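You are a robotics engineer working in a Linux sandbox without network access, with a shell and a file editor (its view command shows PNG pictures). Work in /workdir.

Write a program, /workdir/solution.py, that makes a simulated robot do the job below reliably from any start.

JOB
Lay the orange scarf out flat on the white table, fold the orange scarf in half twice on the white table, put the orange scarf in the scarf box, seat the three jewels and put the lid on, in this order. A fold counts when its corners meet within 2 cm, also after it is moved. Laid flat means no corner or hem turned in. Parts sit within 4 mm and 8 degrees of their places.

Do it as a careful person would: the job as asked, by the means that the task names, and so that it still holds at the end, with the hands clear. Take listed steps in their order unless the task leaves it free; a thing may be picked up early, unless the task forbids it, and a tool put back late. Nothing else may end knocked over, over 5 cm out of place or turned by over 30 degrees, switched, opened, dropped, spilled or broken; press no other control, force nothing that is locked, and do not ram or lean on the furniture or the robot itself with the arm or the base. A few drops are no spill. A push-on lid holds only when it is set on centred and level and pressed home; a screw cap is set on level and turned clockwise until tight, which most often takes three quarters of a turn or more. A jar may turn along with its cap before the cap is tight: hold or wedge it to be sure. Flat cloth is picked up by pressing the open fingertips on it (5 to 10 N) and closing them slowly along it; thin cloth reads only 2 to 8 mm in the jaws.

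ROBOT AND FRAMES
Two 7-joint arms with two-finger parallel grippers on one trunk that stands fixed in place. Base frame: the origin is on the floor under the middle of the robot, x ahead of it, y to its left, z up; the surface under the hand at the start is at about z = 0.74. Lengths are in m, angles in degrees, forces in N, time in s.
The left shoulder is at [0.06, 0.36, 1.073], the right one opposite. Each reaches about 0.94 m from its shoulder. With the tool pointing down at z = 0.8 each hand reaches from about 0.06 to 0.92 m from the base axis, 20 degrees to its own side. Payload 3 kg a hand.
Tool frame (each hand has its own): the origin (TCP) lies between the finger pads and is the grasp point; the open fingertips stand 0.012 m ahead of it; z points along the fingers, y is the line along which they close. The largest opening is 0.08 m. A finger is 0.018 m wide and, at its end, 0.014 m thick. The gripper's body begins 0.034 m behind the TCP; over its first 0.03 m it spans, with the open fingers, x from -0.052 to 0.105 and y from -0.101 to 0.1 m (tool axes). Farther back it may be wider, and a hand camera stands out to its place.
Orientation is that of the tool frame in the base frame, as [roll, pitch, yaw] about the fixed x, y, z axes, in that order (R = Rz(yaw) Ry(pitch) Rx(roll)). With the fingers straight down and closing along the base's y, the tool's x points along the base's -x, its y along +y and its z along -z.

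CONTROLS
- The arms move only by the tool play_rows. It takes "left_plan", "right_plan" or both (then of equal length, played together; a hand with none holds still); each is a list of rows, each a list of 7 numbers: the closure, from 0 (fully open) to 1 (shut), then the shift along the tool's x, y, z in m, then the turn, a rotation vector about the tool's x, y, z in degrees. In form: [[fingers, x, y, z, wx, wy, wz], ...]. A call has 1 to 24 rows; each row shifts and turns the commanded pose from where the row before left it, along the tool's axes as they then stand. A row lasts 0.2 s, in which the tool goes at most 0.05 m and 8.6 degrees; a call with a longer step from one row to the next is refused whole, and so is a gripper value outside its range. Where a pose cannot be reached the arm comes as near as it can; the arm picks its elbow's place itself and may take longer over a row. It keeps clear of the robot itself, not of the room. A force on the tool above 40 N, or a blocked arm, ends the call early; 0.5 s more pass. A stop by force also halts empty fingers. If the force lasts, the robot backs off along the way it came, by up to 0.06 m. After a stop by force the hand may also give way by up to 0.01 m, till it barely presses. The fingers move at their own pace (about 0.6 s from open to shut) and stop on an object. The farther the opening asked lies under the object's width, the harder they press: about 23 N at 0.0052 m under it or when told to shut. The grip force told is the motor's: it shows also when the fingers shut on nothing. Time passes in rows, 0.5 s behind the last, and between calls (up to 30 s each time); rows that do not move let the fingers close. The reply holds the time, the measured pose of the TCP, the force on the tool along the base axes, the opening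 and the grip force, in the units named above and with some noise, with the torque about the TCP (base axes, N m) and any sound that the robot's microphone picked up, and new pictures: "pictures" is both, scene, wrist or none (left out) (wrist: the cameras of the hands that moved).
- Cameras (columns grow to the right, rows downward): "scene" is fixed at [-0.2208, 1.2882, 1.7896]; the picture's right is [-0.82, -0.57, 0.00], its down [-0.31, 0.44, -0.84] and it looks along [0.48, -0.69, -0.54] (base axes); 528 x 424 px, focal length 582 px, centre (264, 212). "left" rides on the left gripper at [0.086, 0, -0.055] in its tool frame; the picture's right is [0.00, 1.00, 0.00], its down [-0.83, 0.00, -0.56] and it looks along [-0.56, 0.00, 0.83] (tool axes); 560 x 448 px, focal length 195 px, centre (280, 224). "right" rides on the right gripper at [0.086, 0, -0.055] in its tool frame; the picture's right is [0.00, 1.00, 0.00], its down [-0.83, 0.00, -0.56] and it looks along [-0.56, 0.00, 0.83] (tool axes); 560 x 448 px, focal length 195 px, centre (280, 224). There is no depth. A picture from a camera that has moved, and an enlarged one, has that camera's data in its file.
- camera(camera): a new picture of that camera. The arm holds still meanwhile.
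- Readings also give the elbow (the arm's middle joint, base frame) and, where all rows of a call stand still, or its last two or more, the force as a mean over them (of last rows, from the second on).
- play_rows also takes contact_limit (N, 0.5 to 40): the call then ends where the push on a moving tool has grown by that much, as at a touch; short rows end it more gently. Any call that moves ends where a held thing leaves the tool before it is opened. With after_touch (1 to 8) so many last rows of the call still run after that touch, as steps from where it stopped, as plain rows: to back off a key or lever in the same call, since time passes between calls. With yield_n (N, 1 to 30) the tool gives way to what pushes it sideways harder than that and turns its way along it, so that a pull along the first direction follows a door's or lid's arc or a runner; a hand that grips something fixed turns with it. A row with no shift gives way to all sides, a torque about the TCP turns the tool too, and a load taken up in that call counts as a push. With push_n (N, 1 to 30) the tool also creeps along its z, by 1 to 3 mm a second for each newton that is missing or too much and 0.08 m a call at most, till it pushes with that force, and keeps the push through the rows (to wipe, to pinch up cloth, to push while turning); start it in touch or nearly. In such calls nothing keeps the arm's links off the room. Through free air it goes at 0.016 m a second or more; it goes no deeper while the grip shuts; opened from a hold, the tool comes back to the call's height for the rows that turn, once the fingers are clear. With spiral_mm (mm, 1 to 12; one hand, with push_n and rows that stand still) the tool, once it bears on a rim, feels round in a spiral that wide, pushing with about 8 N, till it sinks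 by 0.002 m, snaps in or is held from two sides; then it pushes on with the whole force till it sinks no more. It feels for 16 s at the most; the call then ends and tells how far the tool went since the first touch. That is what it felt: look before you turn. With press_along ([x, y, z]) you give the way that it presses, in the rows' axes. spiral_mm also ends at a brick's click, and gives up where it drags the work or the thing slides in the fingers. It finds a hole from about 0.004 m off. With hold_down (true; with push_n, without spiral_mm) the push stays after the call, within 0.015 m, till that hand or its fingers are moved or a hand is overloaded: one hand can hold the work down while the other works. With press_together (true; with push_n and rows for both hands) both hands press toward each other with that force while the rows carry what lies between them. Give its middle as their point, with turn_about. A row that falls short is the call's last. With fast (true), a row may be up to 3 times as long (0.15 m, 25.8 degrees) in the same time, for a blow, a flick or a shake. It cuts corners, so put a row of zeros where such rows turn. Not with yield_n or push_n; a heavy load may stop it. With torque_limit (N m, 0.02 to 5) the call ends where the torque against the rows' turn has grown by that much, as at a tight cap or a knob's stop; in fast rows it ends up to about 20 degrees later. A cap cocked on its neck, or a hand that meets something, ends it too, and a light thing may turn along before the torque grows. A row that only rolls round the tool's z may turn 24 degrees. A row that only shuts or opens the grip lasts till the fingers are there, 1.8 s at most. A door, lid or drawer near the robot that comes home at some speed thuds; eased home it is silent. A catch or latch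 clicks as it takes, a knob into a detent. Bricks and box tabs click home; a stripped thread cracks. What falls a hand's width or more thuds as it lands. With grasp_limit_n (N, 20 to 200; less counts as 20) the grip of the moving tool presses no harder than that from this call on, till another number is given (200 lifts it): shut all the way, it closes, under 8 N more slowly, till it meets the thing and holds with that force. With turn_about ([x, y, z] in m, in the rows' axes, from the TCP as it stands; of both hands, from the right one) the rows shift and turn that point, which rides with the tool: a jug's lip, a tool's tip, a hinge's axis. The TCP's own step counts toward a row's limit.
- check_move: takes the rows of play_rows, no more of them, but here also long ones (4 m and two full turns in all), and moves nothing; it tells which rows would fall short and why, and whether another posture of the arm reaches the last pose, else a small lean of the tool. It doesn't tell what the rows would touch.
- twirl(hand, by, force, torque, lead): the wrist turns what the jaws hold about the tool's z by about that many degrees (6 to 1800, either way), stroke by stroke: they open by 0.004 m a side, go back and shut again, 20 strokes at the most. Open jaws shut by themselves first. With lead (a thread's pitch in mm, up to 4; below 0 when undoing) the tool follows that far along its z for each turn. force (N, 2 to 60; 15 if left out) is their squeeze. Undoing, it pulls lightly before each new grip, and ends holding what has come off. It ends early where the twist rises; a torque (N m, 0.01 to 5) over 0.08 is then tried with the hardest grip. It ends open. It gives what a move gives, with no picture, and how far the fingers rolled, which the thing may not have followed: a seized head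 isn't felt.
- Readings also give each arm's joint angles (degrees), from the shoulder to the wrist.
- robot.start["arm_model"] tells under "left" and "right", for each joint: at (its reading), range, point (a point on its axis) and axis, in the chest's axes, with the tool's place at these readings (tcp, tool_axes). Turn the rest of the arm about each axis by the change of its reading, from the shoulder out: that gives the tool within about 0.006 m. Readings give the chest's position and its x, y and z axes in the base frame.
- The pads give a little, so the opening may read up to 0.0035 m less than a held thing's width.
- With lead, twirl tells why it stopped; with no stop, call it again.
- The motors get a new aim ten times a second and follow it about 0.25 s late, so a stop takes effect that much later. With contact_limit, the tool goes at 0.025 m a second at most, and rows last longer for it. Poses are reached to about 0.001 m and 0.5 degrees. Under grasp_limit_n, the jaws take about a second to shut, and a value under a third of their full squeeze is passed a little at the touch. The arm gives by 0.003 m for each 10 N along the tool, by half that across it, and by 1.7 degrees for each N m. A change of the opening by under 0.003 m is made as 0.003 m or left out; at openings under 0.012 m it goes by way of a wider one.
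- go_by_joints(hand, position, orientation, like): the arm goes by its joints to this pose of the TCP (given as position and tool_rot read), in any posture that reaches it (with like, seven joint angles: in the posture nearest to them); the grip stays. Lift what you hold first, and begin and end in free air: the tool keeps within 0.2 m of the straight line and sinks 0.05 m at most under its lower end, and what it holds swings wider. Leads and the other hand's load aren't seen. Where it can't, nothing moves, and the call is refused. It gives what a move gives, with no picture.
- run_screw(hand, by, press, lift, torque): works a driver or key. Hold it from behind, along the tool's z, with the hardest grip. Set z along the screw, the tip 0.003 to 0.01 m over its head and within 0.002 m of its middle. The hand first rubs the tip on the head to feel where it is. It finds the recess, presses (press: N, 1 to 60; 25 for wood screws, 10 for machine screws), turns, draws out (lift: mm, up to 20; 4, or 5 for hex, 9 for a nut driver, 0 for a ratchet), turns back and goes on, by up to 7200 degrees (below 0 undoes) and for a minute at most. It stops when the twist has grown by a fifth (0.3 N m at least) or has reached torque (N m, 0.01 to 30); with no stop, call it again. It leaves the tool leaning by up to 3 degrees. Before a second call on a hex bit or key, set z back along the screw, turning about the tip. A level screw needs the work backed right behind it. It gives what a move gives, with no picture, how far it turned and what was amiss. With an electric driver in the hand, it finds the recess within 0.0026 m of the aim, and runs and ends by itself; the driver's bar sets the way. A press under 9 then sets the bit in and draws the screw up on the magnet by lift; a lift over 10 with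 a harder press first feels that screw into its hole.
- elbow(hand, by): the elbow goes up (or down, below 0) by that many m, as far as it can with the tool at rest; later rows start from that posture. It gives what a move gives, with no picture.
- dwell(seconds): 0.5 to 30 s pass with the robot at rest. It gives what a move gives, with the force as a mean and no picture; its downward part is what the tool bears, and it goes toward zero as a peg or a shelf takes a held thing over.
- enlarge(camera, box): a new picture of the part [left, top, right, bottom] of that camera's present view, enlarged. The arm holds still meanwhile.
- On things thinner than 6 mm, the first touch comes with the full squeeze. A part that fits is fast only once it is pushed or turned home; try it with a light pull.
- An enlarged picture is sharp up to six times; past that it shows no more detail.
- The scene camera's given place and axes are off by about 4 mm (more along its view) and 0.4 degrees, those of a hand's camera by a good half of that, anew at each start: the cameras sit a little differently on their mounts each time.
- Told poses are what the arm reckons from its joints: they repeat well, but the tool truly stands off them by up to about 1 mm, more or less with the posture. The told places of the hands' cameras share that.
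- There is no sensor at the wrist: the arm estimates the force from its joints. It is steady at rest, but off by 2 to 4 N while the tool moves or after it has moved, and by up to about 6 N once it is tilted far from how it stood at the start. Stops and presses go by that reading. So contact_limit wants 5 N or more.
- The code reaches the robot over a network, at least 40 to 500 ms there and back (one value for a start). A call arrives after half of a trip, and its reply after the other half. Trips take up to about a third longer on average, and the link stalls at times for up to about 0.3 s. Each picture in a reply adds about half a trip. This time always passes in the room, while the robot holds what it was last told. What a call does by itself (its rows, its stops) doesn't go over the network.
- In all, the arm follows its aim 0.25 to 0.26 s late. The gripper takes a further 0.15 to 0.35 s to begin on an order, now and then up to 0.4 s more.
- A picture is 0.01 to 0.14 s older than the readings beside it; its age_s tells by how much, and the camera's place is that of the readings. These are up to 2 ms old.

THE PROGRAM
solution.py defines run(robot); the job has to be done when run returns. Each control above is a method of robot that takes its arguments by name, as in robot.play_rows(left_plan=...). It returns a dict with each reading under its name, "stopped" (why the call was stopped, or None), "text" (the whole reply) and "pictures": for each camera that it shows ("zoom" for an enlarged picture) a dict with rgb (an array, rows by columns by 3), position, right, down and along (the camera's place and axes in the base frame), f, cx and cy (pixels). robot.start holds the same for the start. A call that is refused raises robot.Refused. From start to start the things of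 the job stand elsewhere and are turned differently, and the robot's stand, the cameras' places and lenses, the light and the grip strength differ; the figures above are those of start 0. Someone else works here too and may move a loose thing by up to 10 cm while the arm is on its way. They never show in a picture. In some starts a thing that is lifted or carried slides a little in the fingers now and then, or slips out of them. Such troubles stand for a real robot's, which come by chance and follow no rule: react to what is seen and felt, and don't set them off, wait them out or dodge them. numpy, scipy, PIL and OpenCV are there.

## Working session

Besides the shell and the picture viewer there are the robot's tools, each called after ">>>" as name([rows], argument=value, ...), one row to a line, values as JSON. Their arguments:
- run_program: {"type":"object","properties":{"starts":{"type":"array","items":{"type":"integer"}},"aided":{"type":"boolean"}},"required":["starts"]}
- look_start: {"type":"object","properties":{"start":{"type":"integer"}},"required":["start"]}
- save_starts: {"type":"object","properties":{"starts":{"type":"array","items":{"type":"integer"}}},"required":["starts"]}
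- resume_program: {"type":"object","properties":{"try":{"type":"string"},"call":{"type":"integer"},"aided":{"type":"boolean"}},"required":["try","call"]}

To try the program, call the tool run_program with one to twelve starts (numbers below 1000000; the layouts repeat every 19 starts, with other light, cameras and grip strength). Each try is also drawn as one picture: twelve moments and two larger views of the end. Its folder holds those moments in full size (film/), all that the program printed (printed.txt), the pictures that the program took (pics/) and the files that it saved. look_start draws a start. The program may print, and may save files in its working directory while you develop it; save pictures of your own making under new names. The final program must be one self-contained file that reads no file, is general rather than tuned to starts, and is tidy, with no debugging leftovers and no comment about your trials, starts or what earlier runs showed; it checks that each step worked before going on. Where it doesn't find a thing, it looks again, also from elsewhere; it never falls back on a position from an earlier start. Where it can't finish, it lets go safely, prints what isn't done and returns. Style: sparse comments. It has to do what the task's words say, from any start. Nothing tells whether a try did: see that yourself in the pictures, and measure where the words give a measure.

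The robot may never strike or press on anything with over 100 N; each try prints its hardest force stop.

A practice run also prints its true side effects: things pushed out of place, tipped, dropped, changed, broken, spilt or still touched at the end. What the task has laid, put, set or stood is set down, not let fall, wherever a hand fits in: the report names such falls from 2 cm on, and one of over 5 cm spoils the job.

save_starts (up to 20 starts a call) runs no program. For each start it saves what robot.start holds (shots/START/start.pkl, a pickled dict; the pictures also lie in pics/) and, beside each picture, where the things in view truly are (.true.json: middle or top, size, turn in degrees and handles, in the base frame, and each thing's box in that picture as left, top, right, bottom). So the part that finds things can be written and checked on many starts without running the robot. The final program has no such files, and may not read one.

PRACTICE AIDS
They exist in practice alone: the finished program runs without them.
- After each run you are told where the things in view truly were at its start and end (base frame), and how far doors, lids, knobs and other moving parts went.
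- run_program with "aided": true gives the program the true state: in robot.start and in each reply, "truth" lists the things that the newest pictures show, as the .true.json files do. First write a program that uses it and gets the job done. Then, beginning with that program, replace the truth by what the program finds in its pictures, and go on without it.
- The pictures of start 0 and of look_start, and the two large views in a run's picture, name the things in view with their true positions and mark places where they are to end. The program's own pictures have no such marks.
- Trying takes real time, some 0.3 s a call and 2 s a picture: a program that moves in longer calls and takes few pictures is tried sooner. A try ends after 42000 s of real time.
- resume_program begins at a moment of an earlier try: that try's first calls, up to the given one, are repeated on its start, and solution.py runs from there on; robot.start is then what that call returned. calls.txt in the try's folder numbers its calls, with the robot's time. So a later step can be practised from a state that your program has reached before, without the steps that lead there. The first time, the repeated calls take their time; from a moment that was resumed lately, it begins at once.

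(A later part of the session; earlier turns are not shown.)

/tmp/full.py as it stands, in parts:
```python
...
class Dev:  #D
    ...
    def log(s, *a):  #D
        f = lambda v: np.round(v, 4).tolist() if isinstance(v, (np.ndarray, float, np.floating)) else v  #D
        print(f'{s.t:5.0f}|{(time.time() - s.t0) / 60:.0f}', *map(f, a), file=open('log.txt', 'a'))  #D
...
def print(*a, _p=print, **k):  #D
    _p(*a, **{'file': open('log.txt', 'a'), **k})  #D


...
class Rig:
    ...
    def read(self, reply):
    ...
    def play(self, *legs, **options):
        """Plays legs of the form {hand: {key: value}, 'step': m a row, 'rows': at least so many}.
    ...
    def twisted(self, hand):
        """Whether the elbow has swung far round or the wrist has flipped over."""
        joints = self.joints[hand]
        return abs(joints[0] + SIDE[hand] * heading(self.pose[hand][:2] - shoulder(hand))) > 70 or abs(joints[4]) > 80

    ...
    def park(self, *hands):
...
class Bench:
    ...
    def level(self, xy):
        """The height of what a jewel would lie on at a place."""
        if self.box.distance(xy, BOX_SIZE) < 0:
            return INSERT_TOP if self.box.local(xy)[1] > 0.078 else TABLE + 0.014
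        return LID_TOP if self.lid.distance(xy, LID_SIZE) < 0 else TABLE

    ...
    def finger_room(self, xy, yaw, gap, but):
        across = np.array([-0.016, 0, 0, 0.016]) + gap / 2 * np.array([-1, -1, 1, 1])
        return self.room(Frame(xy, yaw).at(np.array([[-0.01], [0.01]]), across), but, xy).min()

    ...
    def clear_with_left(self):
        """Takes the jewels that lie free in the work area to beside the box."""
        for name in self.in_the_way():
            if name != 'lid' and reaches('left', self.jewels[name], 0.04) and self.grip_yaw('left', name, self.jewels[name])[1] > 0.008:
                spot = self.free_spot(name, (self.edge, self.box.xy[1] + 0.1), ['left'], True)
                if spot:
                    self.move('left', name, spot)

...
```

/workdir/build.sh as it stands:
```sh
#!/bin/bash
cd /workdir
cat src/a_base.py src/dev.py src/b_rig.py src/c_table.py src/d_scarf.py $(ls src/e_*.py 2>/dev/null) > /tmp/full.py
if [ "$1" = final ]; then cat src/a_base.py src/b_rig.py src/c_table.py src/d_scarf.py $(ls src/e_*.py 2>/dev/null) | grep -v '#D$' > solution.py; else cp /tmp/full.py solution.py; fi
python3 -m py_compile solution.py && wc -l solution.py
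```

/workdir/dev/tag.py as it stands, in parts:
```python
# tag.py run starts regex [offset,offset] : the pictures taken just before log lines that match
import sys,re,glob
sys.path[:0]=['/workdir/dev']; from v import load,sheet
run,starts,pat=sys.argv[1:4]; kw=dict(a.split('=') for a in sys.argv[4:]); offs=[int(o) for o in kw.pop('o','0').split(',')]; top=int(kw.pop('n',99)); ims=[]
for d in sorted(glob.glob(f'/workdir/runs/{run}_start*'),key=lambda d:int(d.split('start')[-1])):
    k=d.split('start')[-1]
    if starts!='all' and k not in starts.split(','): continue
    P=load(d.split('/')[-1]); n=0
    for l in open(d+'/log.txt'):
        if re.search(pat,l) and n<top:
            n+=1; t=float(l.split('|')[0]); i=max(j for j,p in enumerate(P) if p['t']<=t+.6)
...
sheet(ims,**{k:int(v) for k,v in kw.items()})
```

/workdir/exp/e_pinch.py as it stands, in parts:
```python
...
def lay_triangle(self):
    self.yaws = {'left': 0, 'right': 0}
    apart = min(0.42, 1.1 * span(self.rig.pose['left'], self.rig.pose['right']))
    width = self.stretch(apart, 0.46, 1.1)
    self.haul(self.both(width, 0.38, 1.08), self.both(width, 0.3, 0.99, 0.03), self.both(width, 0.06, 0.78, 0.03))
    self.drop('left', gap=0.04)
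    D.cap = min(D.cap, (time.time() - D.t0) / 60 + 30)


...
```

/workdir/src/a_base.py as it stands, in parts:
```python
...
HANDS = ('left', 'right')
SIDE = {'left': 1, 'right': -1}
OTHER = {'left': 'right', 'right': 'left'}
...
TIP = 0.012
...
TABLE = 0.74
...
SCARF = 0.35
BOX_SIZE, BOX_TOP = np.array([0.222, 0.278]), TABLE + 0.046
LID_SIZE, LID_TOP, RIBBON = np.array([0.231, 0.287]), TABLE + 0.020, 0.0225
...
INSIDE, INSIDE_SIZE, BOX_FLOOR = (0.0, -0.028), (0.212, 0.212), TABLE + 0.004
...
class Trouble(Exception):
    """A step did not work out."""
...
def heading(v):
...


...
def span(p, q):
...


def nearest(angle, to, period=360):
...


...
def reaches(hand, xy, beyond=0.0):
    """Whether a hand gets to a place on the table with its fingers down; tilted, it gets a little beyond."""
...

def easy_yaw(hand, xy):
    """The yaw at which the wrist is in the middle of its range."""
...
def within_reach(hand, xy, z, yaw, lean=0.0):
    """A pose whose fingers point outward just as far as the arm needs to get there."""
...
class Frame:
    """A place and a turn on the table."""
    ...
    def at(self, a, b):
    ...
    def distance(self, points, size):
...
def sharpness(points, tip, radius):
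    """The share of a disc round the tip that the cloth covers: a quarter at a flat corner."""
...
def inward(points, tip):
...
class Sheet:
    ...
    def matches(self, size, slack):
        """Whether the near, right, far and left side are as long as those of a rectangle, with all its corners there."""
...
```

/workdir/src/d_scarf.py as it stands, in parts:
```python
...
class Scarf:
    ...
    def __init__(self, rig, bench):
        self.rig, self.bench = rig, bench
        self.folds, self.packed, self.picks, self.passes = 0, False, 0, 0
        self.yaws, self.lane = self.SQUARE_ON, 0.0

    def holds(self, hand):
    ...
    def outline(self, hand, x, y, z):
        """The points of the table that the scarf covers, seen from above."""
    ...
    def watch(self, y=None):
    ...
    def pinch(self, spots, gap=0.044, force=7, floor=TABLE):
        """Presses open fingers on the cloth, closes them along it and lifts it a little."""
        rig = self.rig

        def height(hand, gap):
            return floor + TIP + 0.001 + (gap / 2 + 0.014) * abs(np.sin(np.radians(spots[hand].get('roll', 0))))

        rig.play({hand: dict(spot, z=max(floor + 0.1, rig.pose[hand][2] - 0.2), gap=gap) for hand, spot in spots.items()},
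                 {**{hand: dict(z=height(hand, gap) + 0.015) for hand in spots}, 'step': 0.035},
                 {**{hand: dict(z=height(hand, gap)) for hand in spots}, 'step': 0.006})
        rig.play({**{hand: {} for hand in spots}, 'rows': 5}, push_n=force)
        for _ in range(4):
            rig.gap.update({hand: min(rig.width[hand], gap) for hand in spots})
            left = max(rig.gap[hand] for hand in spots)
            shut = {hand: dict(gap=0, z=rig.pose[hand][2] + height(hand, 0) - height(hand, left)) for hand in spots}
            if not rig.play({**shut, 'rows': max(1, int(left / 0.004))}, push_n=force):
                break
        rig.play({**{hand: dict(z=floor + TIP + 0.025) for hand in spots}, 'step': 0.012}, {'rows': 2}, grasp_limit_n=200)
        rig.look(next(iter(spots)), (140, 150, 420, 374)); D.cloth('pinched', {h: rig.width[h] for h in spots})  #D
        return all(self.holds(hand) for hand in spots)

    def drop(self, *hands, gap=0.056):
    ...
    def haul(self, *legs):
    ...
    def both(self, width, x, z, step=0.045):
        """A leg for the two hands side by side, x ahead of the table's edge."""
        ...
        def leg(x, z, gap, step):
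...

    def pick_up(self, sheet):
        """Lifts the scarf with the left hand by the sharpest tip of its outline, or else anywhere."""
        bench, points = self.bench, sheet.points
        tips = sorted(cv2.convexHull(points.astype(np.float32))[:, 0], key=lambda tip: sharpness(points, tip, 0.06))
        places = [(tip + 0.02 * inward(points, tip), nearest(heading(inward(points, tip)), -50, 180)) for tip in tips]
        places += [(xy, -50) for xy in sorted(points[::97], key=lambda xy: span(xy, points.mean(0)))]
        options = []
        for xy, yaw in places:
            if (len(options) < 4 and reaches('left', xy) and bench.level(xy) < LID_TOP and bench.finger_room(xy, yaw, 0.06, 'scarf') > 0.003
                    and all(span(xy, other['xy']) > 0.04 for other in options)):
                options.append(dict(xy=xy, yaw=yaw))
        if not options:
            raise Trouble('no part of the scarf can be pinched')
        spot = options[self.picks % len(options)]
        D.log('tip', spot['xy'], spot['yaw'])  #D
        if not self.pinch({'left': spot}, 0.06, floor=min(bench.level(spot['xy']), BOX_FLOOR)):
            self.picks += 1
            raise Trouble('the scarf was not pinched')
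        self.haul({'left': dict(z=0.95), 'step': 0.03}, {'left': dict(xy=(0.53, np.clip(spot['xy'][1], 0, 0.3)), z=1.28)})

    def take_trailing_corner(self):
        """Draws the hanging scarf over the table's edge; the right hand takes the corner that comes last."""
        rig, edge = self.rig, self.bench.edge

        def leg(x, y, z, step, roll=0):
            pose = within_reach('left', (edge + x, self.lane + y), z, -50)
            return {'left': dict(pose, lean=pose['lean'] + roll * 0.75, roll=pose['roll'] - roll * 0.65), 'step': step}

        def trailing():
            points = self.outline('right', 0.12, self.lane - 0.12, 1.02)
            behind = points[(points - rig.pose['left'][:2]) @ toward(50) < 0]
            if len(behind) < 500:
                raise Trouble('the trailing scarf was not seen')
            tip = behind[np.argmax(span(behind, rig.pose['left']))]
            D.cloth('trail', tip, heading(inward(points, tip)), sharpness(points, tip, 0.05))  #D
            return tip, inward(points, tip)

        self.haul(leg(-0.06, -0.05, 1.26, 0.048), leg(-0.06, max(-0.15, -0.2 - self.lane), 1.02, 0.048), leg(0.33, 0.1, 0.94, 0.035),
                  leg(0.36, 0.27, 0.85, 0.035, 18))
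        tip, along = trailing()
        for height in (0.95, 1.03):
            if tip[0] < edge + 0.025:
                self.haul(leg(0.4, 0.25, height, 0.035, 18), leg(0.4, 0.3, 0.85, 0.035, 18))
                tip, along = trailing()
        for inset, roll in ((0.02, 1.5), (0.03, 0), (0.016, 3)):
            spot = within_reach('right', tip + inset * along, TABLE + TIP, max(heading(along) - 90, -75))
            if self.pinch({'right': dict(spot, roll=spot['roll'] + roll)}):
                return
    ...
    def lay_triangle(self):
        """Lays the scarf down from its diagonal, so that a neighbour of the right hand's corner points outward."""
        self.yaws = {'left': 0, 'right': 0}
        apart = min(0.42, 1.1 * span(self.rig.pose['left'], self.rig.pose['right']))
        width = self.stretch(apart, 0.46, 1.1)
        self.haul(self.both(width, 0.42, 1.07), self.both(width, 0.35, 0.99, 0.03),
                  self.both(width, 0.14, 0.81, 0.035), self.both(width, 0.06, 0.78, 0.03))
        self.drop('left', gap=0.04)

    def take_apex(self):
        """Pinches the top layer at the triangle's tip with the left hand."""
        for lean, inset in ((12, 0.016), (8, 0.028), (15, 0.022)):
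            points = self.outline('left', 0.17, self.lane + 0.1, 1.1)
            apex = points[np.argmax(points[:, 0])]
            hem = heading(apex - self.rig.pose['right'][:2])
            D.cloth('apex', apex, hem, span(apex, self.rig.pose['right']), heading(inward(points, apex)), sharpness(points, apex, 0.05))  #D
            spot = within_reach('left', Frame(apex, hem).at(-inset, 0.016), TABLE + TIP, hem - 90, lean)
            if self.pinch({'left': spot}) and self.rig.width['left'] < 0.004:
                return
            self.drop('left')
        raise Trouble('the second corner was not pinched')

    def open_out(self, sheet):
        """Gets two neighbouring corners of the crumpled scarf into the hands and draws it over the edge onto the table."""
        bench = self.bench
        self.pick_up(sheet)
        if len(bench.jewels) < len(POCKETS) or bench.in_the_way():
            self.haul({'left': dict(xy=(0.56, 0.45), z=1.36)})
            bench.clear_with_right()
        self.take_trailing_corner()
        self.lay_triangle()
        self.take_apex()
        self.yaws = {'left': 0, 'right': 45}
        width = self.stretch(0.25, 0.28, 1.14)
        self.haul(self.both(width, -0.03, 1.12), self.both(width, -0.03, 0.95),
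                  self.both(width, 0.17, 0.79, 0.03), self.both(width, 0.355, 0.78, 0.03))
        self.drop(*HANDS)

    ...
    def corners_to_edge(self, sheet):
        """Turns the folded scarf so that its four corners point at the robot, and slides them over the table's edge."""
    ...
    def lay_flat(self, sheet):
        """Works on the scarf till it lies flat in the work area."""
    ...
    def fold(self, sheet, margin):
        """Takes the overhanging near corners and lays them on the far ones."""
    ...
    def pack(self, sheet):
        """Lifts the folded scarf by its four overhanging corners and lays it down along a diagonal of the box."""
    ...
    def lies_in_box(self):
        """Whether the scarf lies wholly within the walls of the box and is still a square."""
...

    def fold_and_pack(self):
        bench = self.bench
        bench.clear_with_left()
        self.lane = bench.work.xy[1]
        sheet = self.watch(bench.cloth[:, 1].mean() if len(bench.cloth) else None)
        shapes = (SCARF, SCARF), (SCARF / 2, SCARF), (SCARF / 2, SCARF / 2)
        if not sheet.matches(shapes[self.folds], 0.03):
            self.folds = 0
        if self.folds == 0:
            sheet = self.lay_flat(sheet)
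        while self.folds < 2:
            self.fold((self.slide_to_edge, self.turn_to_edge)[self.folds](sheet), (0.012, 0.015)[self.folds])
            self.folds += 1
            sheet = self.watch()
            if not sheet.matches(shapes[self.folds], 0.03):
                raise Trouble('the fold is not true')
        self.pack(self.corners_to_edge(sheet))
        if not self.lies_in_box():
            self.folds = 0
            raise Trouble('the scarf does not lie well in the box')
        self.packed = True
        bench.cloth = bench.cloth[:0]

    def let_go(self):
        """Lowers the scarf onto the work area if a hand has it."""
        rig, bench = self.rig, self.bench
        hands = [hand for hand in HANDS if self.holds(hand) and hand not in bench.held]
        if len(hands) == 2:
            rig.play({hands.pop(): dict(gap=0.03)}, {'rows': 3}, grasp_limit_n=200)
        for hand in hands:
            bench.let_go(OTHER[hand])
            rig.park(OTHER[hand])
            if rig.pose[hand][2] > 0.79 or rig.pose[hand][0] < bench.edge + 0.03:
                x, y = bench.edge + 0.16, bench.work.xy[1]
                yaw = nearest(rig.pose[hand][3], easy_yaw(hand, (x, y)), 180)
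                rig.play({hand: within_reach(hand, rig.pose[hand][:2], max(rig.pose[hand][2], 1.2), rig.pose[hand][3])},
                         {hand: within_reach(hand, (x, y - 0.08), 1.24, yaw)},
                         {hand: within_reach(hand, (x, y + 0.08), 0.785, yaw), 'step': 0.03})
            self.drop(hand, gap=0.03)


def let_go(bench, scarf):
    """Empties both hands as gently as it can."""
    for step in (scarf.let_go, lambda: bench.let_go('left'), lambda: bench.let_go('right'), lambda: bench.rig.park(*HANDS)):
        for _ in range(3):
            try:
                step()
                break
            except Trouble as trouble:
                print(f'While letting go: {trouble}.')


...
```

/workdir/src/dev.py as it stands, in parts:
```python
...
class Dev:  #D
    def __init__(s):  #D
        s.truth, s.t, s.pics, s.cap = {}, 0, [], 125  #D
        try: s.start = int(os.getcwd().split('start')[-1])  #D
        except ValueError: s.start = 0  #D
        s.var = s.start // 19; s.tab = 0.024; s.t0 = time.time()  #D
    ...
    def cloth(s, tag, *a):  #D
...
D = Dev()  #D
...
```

```bash
cd /workdir; rm src/e_pinch.py; python3 dev/s.py 040 108,109 'TROUBLE|CRASH|taut|trail|tip|watch|force|While' 200 4; cat > dev/pin.py <<'E'
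import sys,re,glob,numpy as np,collections
def T(l): return np.array(eval(re.search(r' T (\[\[.*\]\]) ',l).group(1)))
R=collections.defaultdict(list); first=[]
for d in sorted(glob.glob(f'/workdir/runs/{sys.argv[1]}_start*')):
    for l in open(d+'/log.txt'):
        m=re.search(r'apex (\d+) (\(.*?\)) (\[.*?\])',l)
        if m:
            c=T(l); a=np.array(eval(m[3])); o=np.argsort(np.linalg.norm(c[:,:2]-a,axis=1)); v=m[2]
            e=np.linalg.norm(c[o[0],:2]-a); sep=np.linalg.norm(c[o[0]]-c[o[1]])
            if m[1]=='0': first.append((d[-3:],int(e*1e3),int(sep*1e3)))
        if ' lifted ' in l:
            z=T(l)[o[:2],2]-.74; ok=l.split('lifted ')[1].startswith('True True')
            R[v].append((int(sep*1e3),'-' if not ok else 'D' if z.min()>.065 else 's' if z.max()>.065 else '?', e>.015))
print(first)
for v,r in R.items(): print(v,' '.join(f'{s}{k}'+'*'*b for s,k,b in sorted(r)))
E
python3 dev/pin.py 040
```

```text
== 108
57|3 watch .257 sides [311,112,300,114] miss [7,15,21,48] -11 .21 d [77,96,114,240,256,267]
57|3 tip [.5914,-.1396] 22.794
123|21 trail [.468,-.0167] 42.7012 .2983 .33 d [64,148,164,291,306,439]
138|26 TROUBLE the scarf slipped from the fingers [lay_flat,open_out,lay_triangle,stretch,haul] {L: [.62,.203,1.098,-.1,.1,.0],R: [.622,-.215,1.1,.2,-.1,-.1]} {L: .0022,R: .0004}
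171|31 watch .202 sides [268,167,150,89] miss [14,22,0,5] -20 .19 d [41,102,112,195,209,238]
171|31 tip [.6056,.1364] -47.2137
193|35 TROUBLE stopped in row 10 (L hand): the held thing L the tool [lay_flat,open_out,take_trailing_corner,haul,play] {L: [.36,-.12,1.11,-49.9,.1,.2],R: [.361,-.599,1.051,.1,.2,-.1]} {L: .0,R: .0799
208|36 TROUBLE the scarf is not where it was [watch,outline] {L: [.54,-.005,1.13,.099,-.3,.2],R: [.36,-.599,1.051,.1,.2,-.1]} {L: .0799,R: .0799}
225|37 TROUBLE the scarf is not where it was [watch,outline] {L: [.541,-.005,1.13,-.0,.2,-.1],R: [.359,-.6,1.05,.0,-.3,.0]} {L: .0799,R: .0799}
...
== 109
84|5 watch .214 sides [293,100,184,128] miss [5,6,12,10] -30 .2 d [98,99,102,108,160,170]
84|5 tip [.5394,-.1027] 37.5549
91|7 [stopped in row 6 (L hand): force 40 N]
114|15 trail [.6905,-.0795] 80.9586 .226 .29 d [86,99,246,262,332,342]
135|22 taut .3516 .46 .3717 {L: .0022,R: .0022}
[('100', 0, 33), ('101', 2, 33), ('103', 3, 162), ('106', 0, 112), ('109', 1, 79), ('110', 1, 92), ('t87', 2, 104), ('t93', 1, 111), ('t93', 1, 167), ('t94', 1, 53), ('t96', 2, 40), ('t97', 6, 49)]Traceback (most recent call last):
  File "/workdir/dev/pin.py", line 15, in <module>
    for v,r in R.items(): print(v,' '.join(f'{s}{k}'+'*'*b for s,k,b in sorted(r)))
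                                  ~~~~~~~~^^^^^^^^^^^^^^^^^^^^^^^^^^^^^^^^^^^^^^^^
  File "/workdir/dev/pin.py", line 15, in <genexpr>
    for v,r in R.items(): print(v,' '.join(f'{s}{k}'+'*'*b for s,k,b in sorted(r)))
                                                     ~~~^~
TypeError: can't multiply sequence by non-int of type 'numpy.bool'
```

```bash
cd /workdir; sed -i "s/'\*'\*b/'*'*int(b)/" dev/pin.py; python3 dev/pin.py 040 | tail -n +2; python3 dev/tag.py 040 108 'pinched' n=3 cols=3 w=400; python3 dev/s.py 040 108 'pinched|K' 200 2
```

```text
('hem', 0.008, 0.007, 0.024, 12) 33D 73s 83- 182s
('hem', 0.016, -0.002, 0.044, 0) 33s 35D 79s 79s 167s 187s
('diag', 0.004, 0, 0.034, 0) 32s* 37D 53- 92D 160s 180s
('across', 0.022, 0, 0.032, -12) 38s 54- 90- 104- 162- 162? 194-
('hem', 0.016, 0.016, 0.044, 12) 40s 47s 65s 106D 164s 170s
('across', 0.018, 0, 0.024, 0) 49- 71- 104- 171- 184-
('across', 0.014, 0, 0.018, 0) 60- 79- 106- 112- 172- 197-
('diag', 0.008, 0, 0.024, 0) 63s 81s 108D 116s 173s 199s
== 108
73|7 pinched {L: .0025} T [[.662,.105,.741],[.753,.035,.741],[.588,-.141,.781],[.682,.058,.801]] .19 d [78,95,114,220,244,259]
135|24 pinched {R: .0007} T [[.474,-.005,.759],[.565,.111,.741],[.778,.27,.859],[.593,.054,.744]] .32 d [63,133,148,290,306,421]
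187|33 pinched {L: .0076} T [[.535,-.083,.747],[.516,-.047,.741],[.584,.142,.772],[.628,-.041,.742]] .19 d [41,102,112,190,203,231]
...
```

View /workdir/pics/a.png

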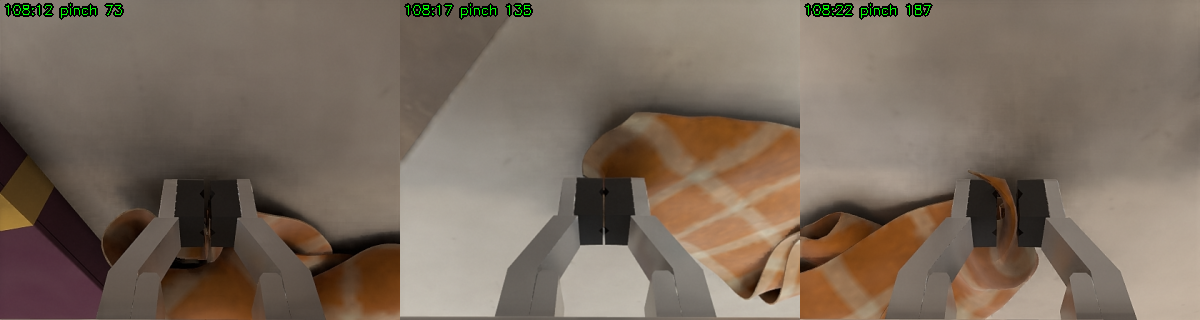

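```bash
cd /workdir; python3 - <<'E'
p='src/d_scarf.py'; s=open(p).read()
def rep(a,b):
    global s
    assert s.count(a)==1,(s.count(a),a); s=s.replace(a,b)
def block(a,b,new):
    global s
    i=s.index(a); j=s.index(b,i); s=s[:i]+new+s[j:]
rep("self.folds, self.packed, self.picks, self.passes = 0, False, 0, 0","self.packed, self.misses, self.passes = False, 0, 0")
rep("        return all(self.holds(hand) for hand in spots)\n","        return all(self.holds(hand) and rig.width[hand] > 0.0011 for hand in spots)\n")
block("    def pick_up(self, sheet):","    def take_trailing_corner",'''    def can_pinch(self, xy, yaw):
        """Whether the left hand gets down to a place past the box, the lid and the jewels."""
        bench, hand = self.bench, Frame(xy, yaw)
        knuckles = hand.at(np.array([[-0.02], [0.02]]), np.linspace(-0.08, 0.08, 9))
        return (reaches('left', xy) and max(bench.level(hand.at(0, b)) for b in (-0.05, 0, 0.05)) < LID_TOP
                and bench.finger_room(xy, yaw, 0.06, 'scarf') > 0.003 and np.abs(bench.box.distance(knuckles, BOX_SIZE)).min() > 0.011)

    def pick_up(self, sheet):
        """Lifts the scarf with the left hand by the sharpest tip of its outline, or else anywhere."""
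        bench, points = self.bench, sheet.points
        tips = sorted(cv2.convexHull(points.astype(np.float32))[:, 0], key=lambda tip: sharpness(points, tip, 0.06))
        places = [(tip + 0.02 * inward(points, tip), nearest(heading(inward(points, tip)), -50, 180)) for tip in tips]
        places += [(xy, nearest(bench.box.yaw + turn, -60, 180))
                   for xy in sorted(points[::97], key=lambda xy: span(xy, points.mean(0))) for turn in (0, 90)]
        options = []
        for xy, yaw in places:
            if len(options) < 4 and all(span(xy, other['xy']) > 0.04 for other in options) and self.can_pinch(xy, yaw):
                options.append(dict(xy=xy, yaw=yaw))
        if not options:
            raise Trouble('no part of the scarf can be pinched')
        spot = options[self.misses % len(options)]
        D.log('tip', spot['xy'], spot['yaw'])  #D
        self.misses += 1
        if not self.pinch({'left': spot}, 0.06, floor=min(bench.level(spot['xy']), BOX_FLOOR)):
            raise Trouble('the scarf was not pinched')
        x = bench.edge + 0.15
        self.haul({'left': dict(x=max(spot['xy'][0], x), z=0.95), 'step': 0.03}, {'left': dict(xy=(x, np.clip(spot['xy'][1], 0, 0.3)), z=1.28)})
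        self.misses = 0

''')
rep('"""Draws the hanging scarf over the table\'s edge; the right hand takes the corner that comes last."""','"""Trails the hanging scarf across the table; the right hand takes the corner that comes last."""')
block("        self.haul(leg(-0.06, -0.05, 1.26","        tip, along = trailing()",'''        y = max(-0.17, -0.22 - self.lane)
        self.haul(leg(0.05, y, 1.25, 0.048), {'rows': 2}, leg(0.11, y + 0.07, 1.11, 0.035), leg(0.33, 0.15, 0.93, 0.035),
                  leg(0.36, 0.27, 0.85, 0.035, 18))
''')
block("        self.haul(self.both(width, 0.42, 1.07)","        self.drop('left', gap=0.04)","        self.haul(self.both(width, 0.38, 1.08), self.both(width, 0.3, 0.99, 0.03), self.both(width, 0.06, 0.78, 0.03))\n")
block("        for lean, inset in ((12, 0.016)","        raise Trouble('the second corner",'''        for lean, inset in ((12, 0.015), (8, 0.026), (15, 0.02)):
            points = self.outline('left', 0.17, self.lane + 0.1, 1.1)
            apex = points[np.argmax(points[:, 0])]
            hem = (heading(apex - self.rig.pose['right'][:2]) + heading(-inward(points, apex)) + 45) / 2
            D.cloth('apex', apex, hem, span(apex, self.rig.pose['right']), heading(inward(points, apex)), sharpness(points, apex, 0.05))  #D
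            if span(apex, self.rig.pose['right']) < 0.23:
                break
            spot = within_reach('left', Frame(apex, hem).at(-inset, inset - 0.003), TABLE + TIP, hem - 90, lean)
            if self.pinch({'left': spot}) and self.rig.width['left'] < 0.004:
                return
            self.drop('left')
''')
block("    def fold_and_pack(self):","def let_go(bench, scarf):",'''    def fold_and_pack(self):
        bench = self.bench
        bench.clear_with_left()
        self.lane = bench.work.xy[1]
        sheet = self.lay_flat(self.watch(bench.cloth[:, 1].mean() if len(bench.cloth) else None))
        for bring_to_edge, margin, size in ((self.slide_to_edge, 0.012, (SCARF / 2, SCARF)), (self.turn_to_edge, 0.015, (SCARF / 2, SCARF / 2))):
            self.fold(bring_to_edge(sheet), margin)
            sheet = self.watch()
            if not sheet.matches(size, 0.03):
                raise Trouble('the fold is not true')
        self.pack(self.corners_to_edge(sheet))
        if not self.lies_in_box():
            raise Trouble('the scarf does not lie well in the box')
        self.packed = True
        bench.cloth = bench.cloth[:0]

    def let_go(self):
        """Lowers the scarf onto the work area if a hand has it."""
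        rig, bench = self.rig, self.bench
        hands = [hand for hand in HANDS if self.holds(hand) and hand not in bench.held]
        if len(hands) == 2:
            rig.play({hand: dict(x=max(rig.pose[hand][0], bench.edge + 0.1), z=max(rig.pose[hand][2], 0.84)) for hand in hands},
                     contact_limit=40)
            rig.play({hands.pop(): dict(gap=0.03)}, {'rows': 3}, grasp_limit_n=200)
        for hand in hands:
            x, y, z = rig.pose[hand][:3]
            aloft = z > 0.79 or x < bench.edge + 0.03
            if aloft:
                rig.play({hand: dict(x=np.clip(x, bench.edge + 0.1, 0.6), z=max(z, 0.84))}, contact_limit=40)
            bench.let_go(OTHER[hand])
            rig.park(OTHER[hand])
            if aloft:
                yaw = rig.pose[hand][3]
                upright = {} if rig.twisted(hand) else dict(yaw=nearest(yaw, easy_yaw(hand, bench.work.xy), 180), lean=0, roll=0)
                rig.play({hand: dict(z=max(z, 1.22 if upright else 1.0))},
                         {hand: dict(upright, xy=bench.work.at(-0.07, -0.05 * SIDE[hand]))},
                         {hand: dict(xy=bench.work.at(-0.05, 0.08 * SIDE[hand]), z=0.785 if upright else 0.82), 'step': 0.03})
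            self.drop(hand, gap=0.03)


''')
rep("""            self.haul({'left': dict(xy=(0.56, 0.45), z=1.36)})""","""            self.haul({'left': dict(xy=(bench.edge + 0.17, 0.45), z=1.36)})""")
open(p,'w').write(s)
E
sed -i 's/{}, 0, \[\], 125/{}, 0, [], 150/' src/dev.py; ./build.sh; cat dev/mock.py; python3 dev/s.py 038 all 'watch|packed|placed' 200
```

```text
1467 solution.py
"""Kinematic dry run: catches Python errors, refused rows and poses out of reach."""
import sys, json, glob, numpy as np
sys.path.insert(0,'/workdir')
import solution as S
from scipy.spatial.transform import Rotation as R
class Robot:
    class Refused(Exception): pass
    def __init__(s):
        s.p={'left':np.array([.53,.3,1.03]),'right':np.array([.59,-.27,1.05])}; s.R={h:R.from_euler('xyz',[180,0,180],degrees=True) for h in s.p}
        s.w={h:.08 for h in s.p}; s.t=0; s.thing=.002; s.start=s.reply(); s.worst={}
    def reply(s,stopped=None):
        r={'clock':s.t,'stopped':stopped,'text':''}
        for h in s.p: r.update({h+'_position':s.p[h].copy(),h+'_tool_rot':s.R[h].as_euler('xyz',degrees=True),h+'_grip_width':s.w[h],h+'_joint angles':[-S.SIDE[h]*S.heading(s.p[h][:2]-S.shoulder(h))]+[0]*6})
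        return r
    def go_by_joints(s,hand,position,orientation,like):
        s.p[hand]=np.array(position); s.R[hand]=R.from_euler('xyz',orientation,degrees=True); return s.reply()
    def play_rows(s,**k):
        fr=[f for f in __import__('traceback').extract_stack() if 'solution' in f.filename]
        names=[f.name for f in fr if f.name not in('send','play','go','haul','run','<module>')]
        n=max(len(k.get(h+'_plan',[])) for h in s.p); assert 1<=n<=24
        for i in range(n):
            for h in s.p:
                if h+'_plan' not in k: continue
                row=np.array(k[h+'_plan'][i]); assert np.linalg.norm(row[1:4])<=.05 and np.linalg.norm(row[4:])<=8.6,(names,row)
                s.p[h]=s.p[h]+s.R[h].apply(row[1:4]); s.R[h]=s.R[h]*R.from_rotvec(row[4:],degrees=True)
                s.w[h]=max((1-row[0])*.08, s.thing if row[0]>.99 else 0)
                f=s.R[h].as_matrix()[:,2]; w=s.p[h]-.21*f-np.array([.06,.36*S.SIDE[h],1.073]); L=np.hypot(w@f,np.linalg.norm(np.cross(w,f))-.088)
                if L>.712: s.worst[names[-1]+h[0]]=round(max(L,s.worst.get(names[-1]+h[0],0)),3)
            s.t+=.2
            if k.get('contact_limit') and names[-1]=='lower' and i==n-2: return s.reply('touch')
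            if k.get('contact_limit') and names[-1]=='stretch' and i==n-4: return s.reply('touch')
        s.t+=1
        return s.reply()
for k in map(int,sys.argv[1:]):
    T={}
    for f in glob.glob(f'/workdir/shots/{k}/pics/*.true.json'):
        for x in json.load(open(f))['things']: T[x['name']]=x
    ro=Robot(); rig=S.Rig(ro); b=S.Bench(rig); sc=S.Scarf(rig,b); S.D.start=k; F=S.Frame
    c=T['white table']['top']; b.table=F(c); b.edge=c[0]-.264
    b.box=F(T['scarf box']['centre'],T['scarf box']['yaw']); b.lid=F(T['scarf box lid']['centre'],T['scarf box lid']['yaw'])
    b.jewels={n:np.array(T[m]['centre'][:2]) for n,m in (('ring','scarf ring'),('round brooch',)*2,('square brooch',)*2)}
    rig.look=lambda *a,**k:type('V',(),{'sample':lambda s,p:np.zeros(p.shape)+(200,130,50)})(); b.survey=lambda *a:None; S.table_border=lambda *a:0
    b.choose_work_area(); y=b.work.xy[1]; e=b.edge
    S.fit_cuboid=lambda v,f,*a:f
    def close(hand,name,xy): rig.travel(hand,xy,.87,0); ro.thing=S.WIDTH[name]; return F(xy,10)
    b.close_look=close
    tl=S.Bench.take_lid
    def take_lid(hand): ro.thing=.025; tl(b,hand)
    b.take_lid=take_lid
    rect=lambda x,yy,sx,sy,a=0:F((x,yy),a).grid((sx,sy),.001).reshape(-1,2)
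    tri=rect(e-.01,y,.35,.35,45); tri=tri[tri[:,0]>e+.0]
    near=rect(e+.21,y,.35,.35); near=near[(near-(e+.21,y))@(1,-1)<.25]
    on=lambda p:p[p[:,0]>e+.003]
    seq=[rect(.63,y,.13,.27,10),rect(e+.22,y,.4,.1,40),tri,near,on(rect(e+.155,y,.35,.35)),rect(e+.21,y,.35,.35),on(rect(e+.155,y,.35,.35)),rect(.54,y,.175,.35),on(rect(e+.155,0,.35,.175)),rect(.54,0,.175,.175),on(rect(e+.094,y*.4,.175,.175,45))]
    def outline(hand,x,yy,z):
        rig.travel(hand,(e+x,yy),z,0,gap=.08); ro.thing=.002
        return seq.pop(0) if len(seq)>1 else seq[0]
    sc.watch=lambda yy=None:(rig.park('right'),S.Sheet(outline('left',.12,sc.lane,1.13)))[1]
    sc.far_corner=lambda h,g:np.array([.63,g[1]+.012*S.SIDE[h]])
    sc.outline=outline; sc.seen_corner=lambda h,g,d:np.array(g); sc.seen_near=lambda h,g,r=0:rect(*g,.06,.06)
    tc=S.Scarf.take_trailing_corner
    def trail(): ro.thing=.002; tc(sc)
    sc.take_trailing_corner=trail
    ph=S.Bench.press_home; b.press_home=lambda *a:ph(b,*a) or True
    lb=sc.lies_in_box; sc.lies_in_box=lambda:lb() or True
    try:
        sc.fold_and_pack(); t1=ro.t
        for n in S.POCKETS: b.seat(n)
        b.close_box(); print(k,'ok',round(e,3),round(y,3),round(t1),round(ro.t),ro.worst)
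    except S.Trouble as t: print(k,'TROUBLE',t,[f.name for f in __import__('traceback').extract_tb(sys.exc_info()[2])],ro.worst)
== 70
272|0 watch 1.015 sides [351,352,352,351] miss [0,6,13,5] 0 .99 d [340,349,349,352,490,492]
287|1 watch .943 sides [349,324,353,331] miss [0,0,12,7] 0 .97 d [341,346,348,353,488,493]
319|6 placed [[.6143,.1483,.7614],[.6008,-.1717,.7615]] [[1,52,20,86,-7,72,-67],[8,47,9,92,1,69,-73]] .49 d [38,43,334,335,337,343]
333|8 watch .505 sides [357,172,346,176] miss [1,5,2,0] -2 .49 d [3,11,337,340,341,344]
356|11 watch .472 sides [176,334,174,323] miss [0,1,4,4] 0 .5 d [2,11,329,331,340,342]
390|17 placed [[.613,.0708,.7618],[.6212,-.0691,.7625]] [[10,52,13,84,10,67,-72],[10,54,14,81,10,69,-71]] .25 d [2,12,34,35,39,39]
404|19 watch .262 sides [178,177,178,180] miss [7,2,1,5] 2 .25 d [2,10,11,13,13,14]
419|22 watch .254 sides [177,178,180,177] miss [1,31,5,2] -44 .27 d [1,10,11,12,13,13]
458|30 packed 31686 0 [-.0965,-.1245] [.0925,.0665] [172,180,178,179] [4,1,2,1] .26 d [1,8,8,9,12,12]
```

```bash
cd /workdir; sed -i 's/^    b.close_look=close/    b.close_look=close; b.lid_in_hand=lambda:(0,0)/' dev/mock.py; cd /tmp/w; for k in 0 3 8 12 17; do timeout 500 python3 /workdir/dev/mock.py $k 2>&1 | tail -3 & done; wait
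```

```text
3 ok 0.371 0.0 377 521 {}
0 ok 0.421 -0.057 381 546 {}
12 ok 0.371 -0.138 401 536 {}
17 ok 0.421 -0.119 381 552 {}
8 ok 0.421 0.068 360 532 {}
```

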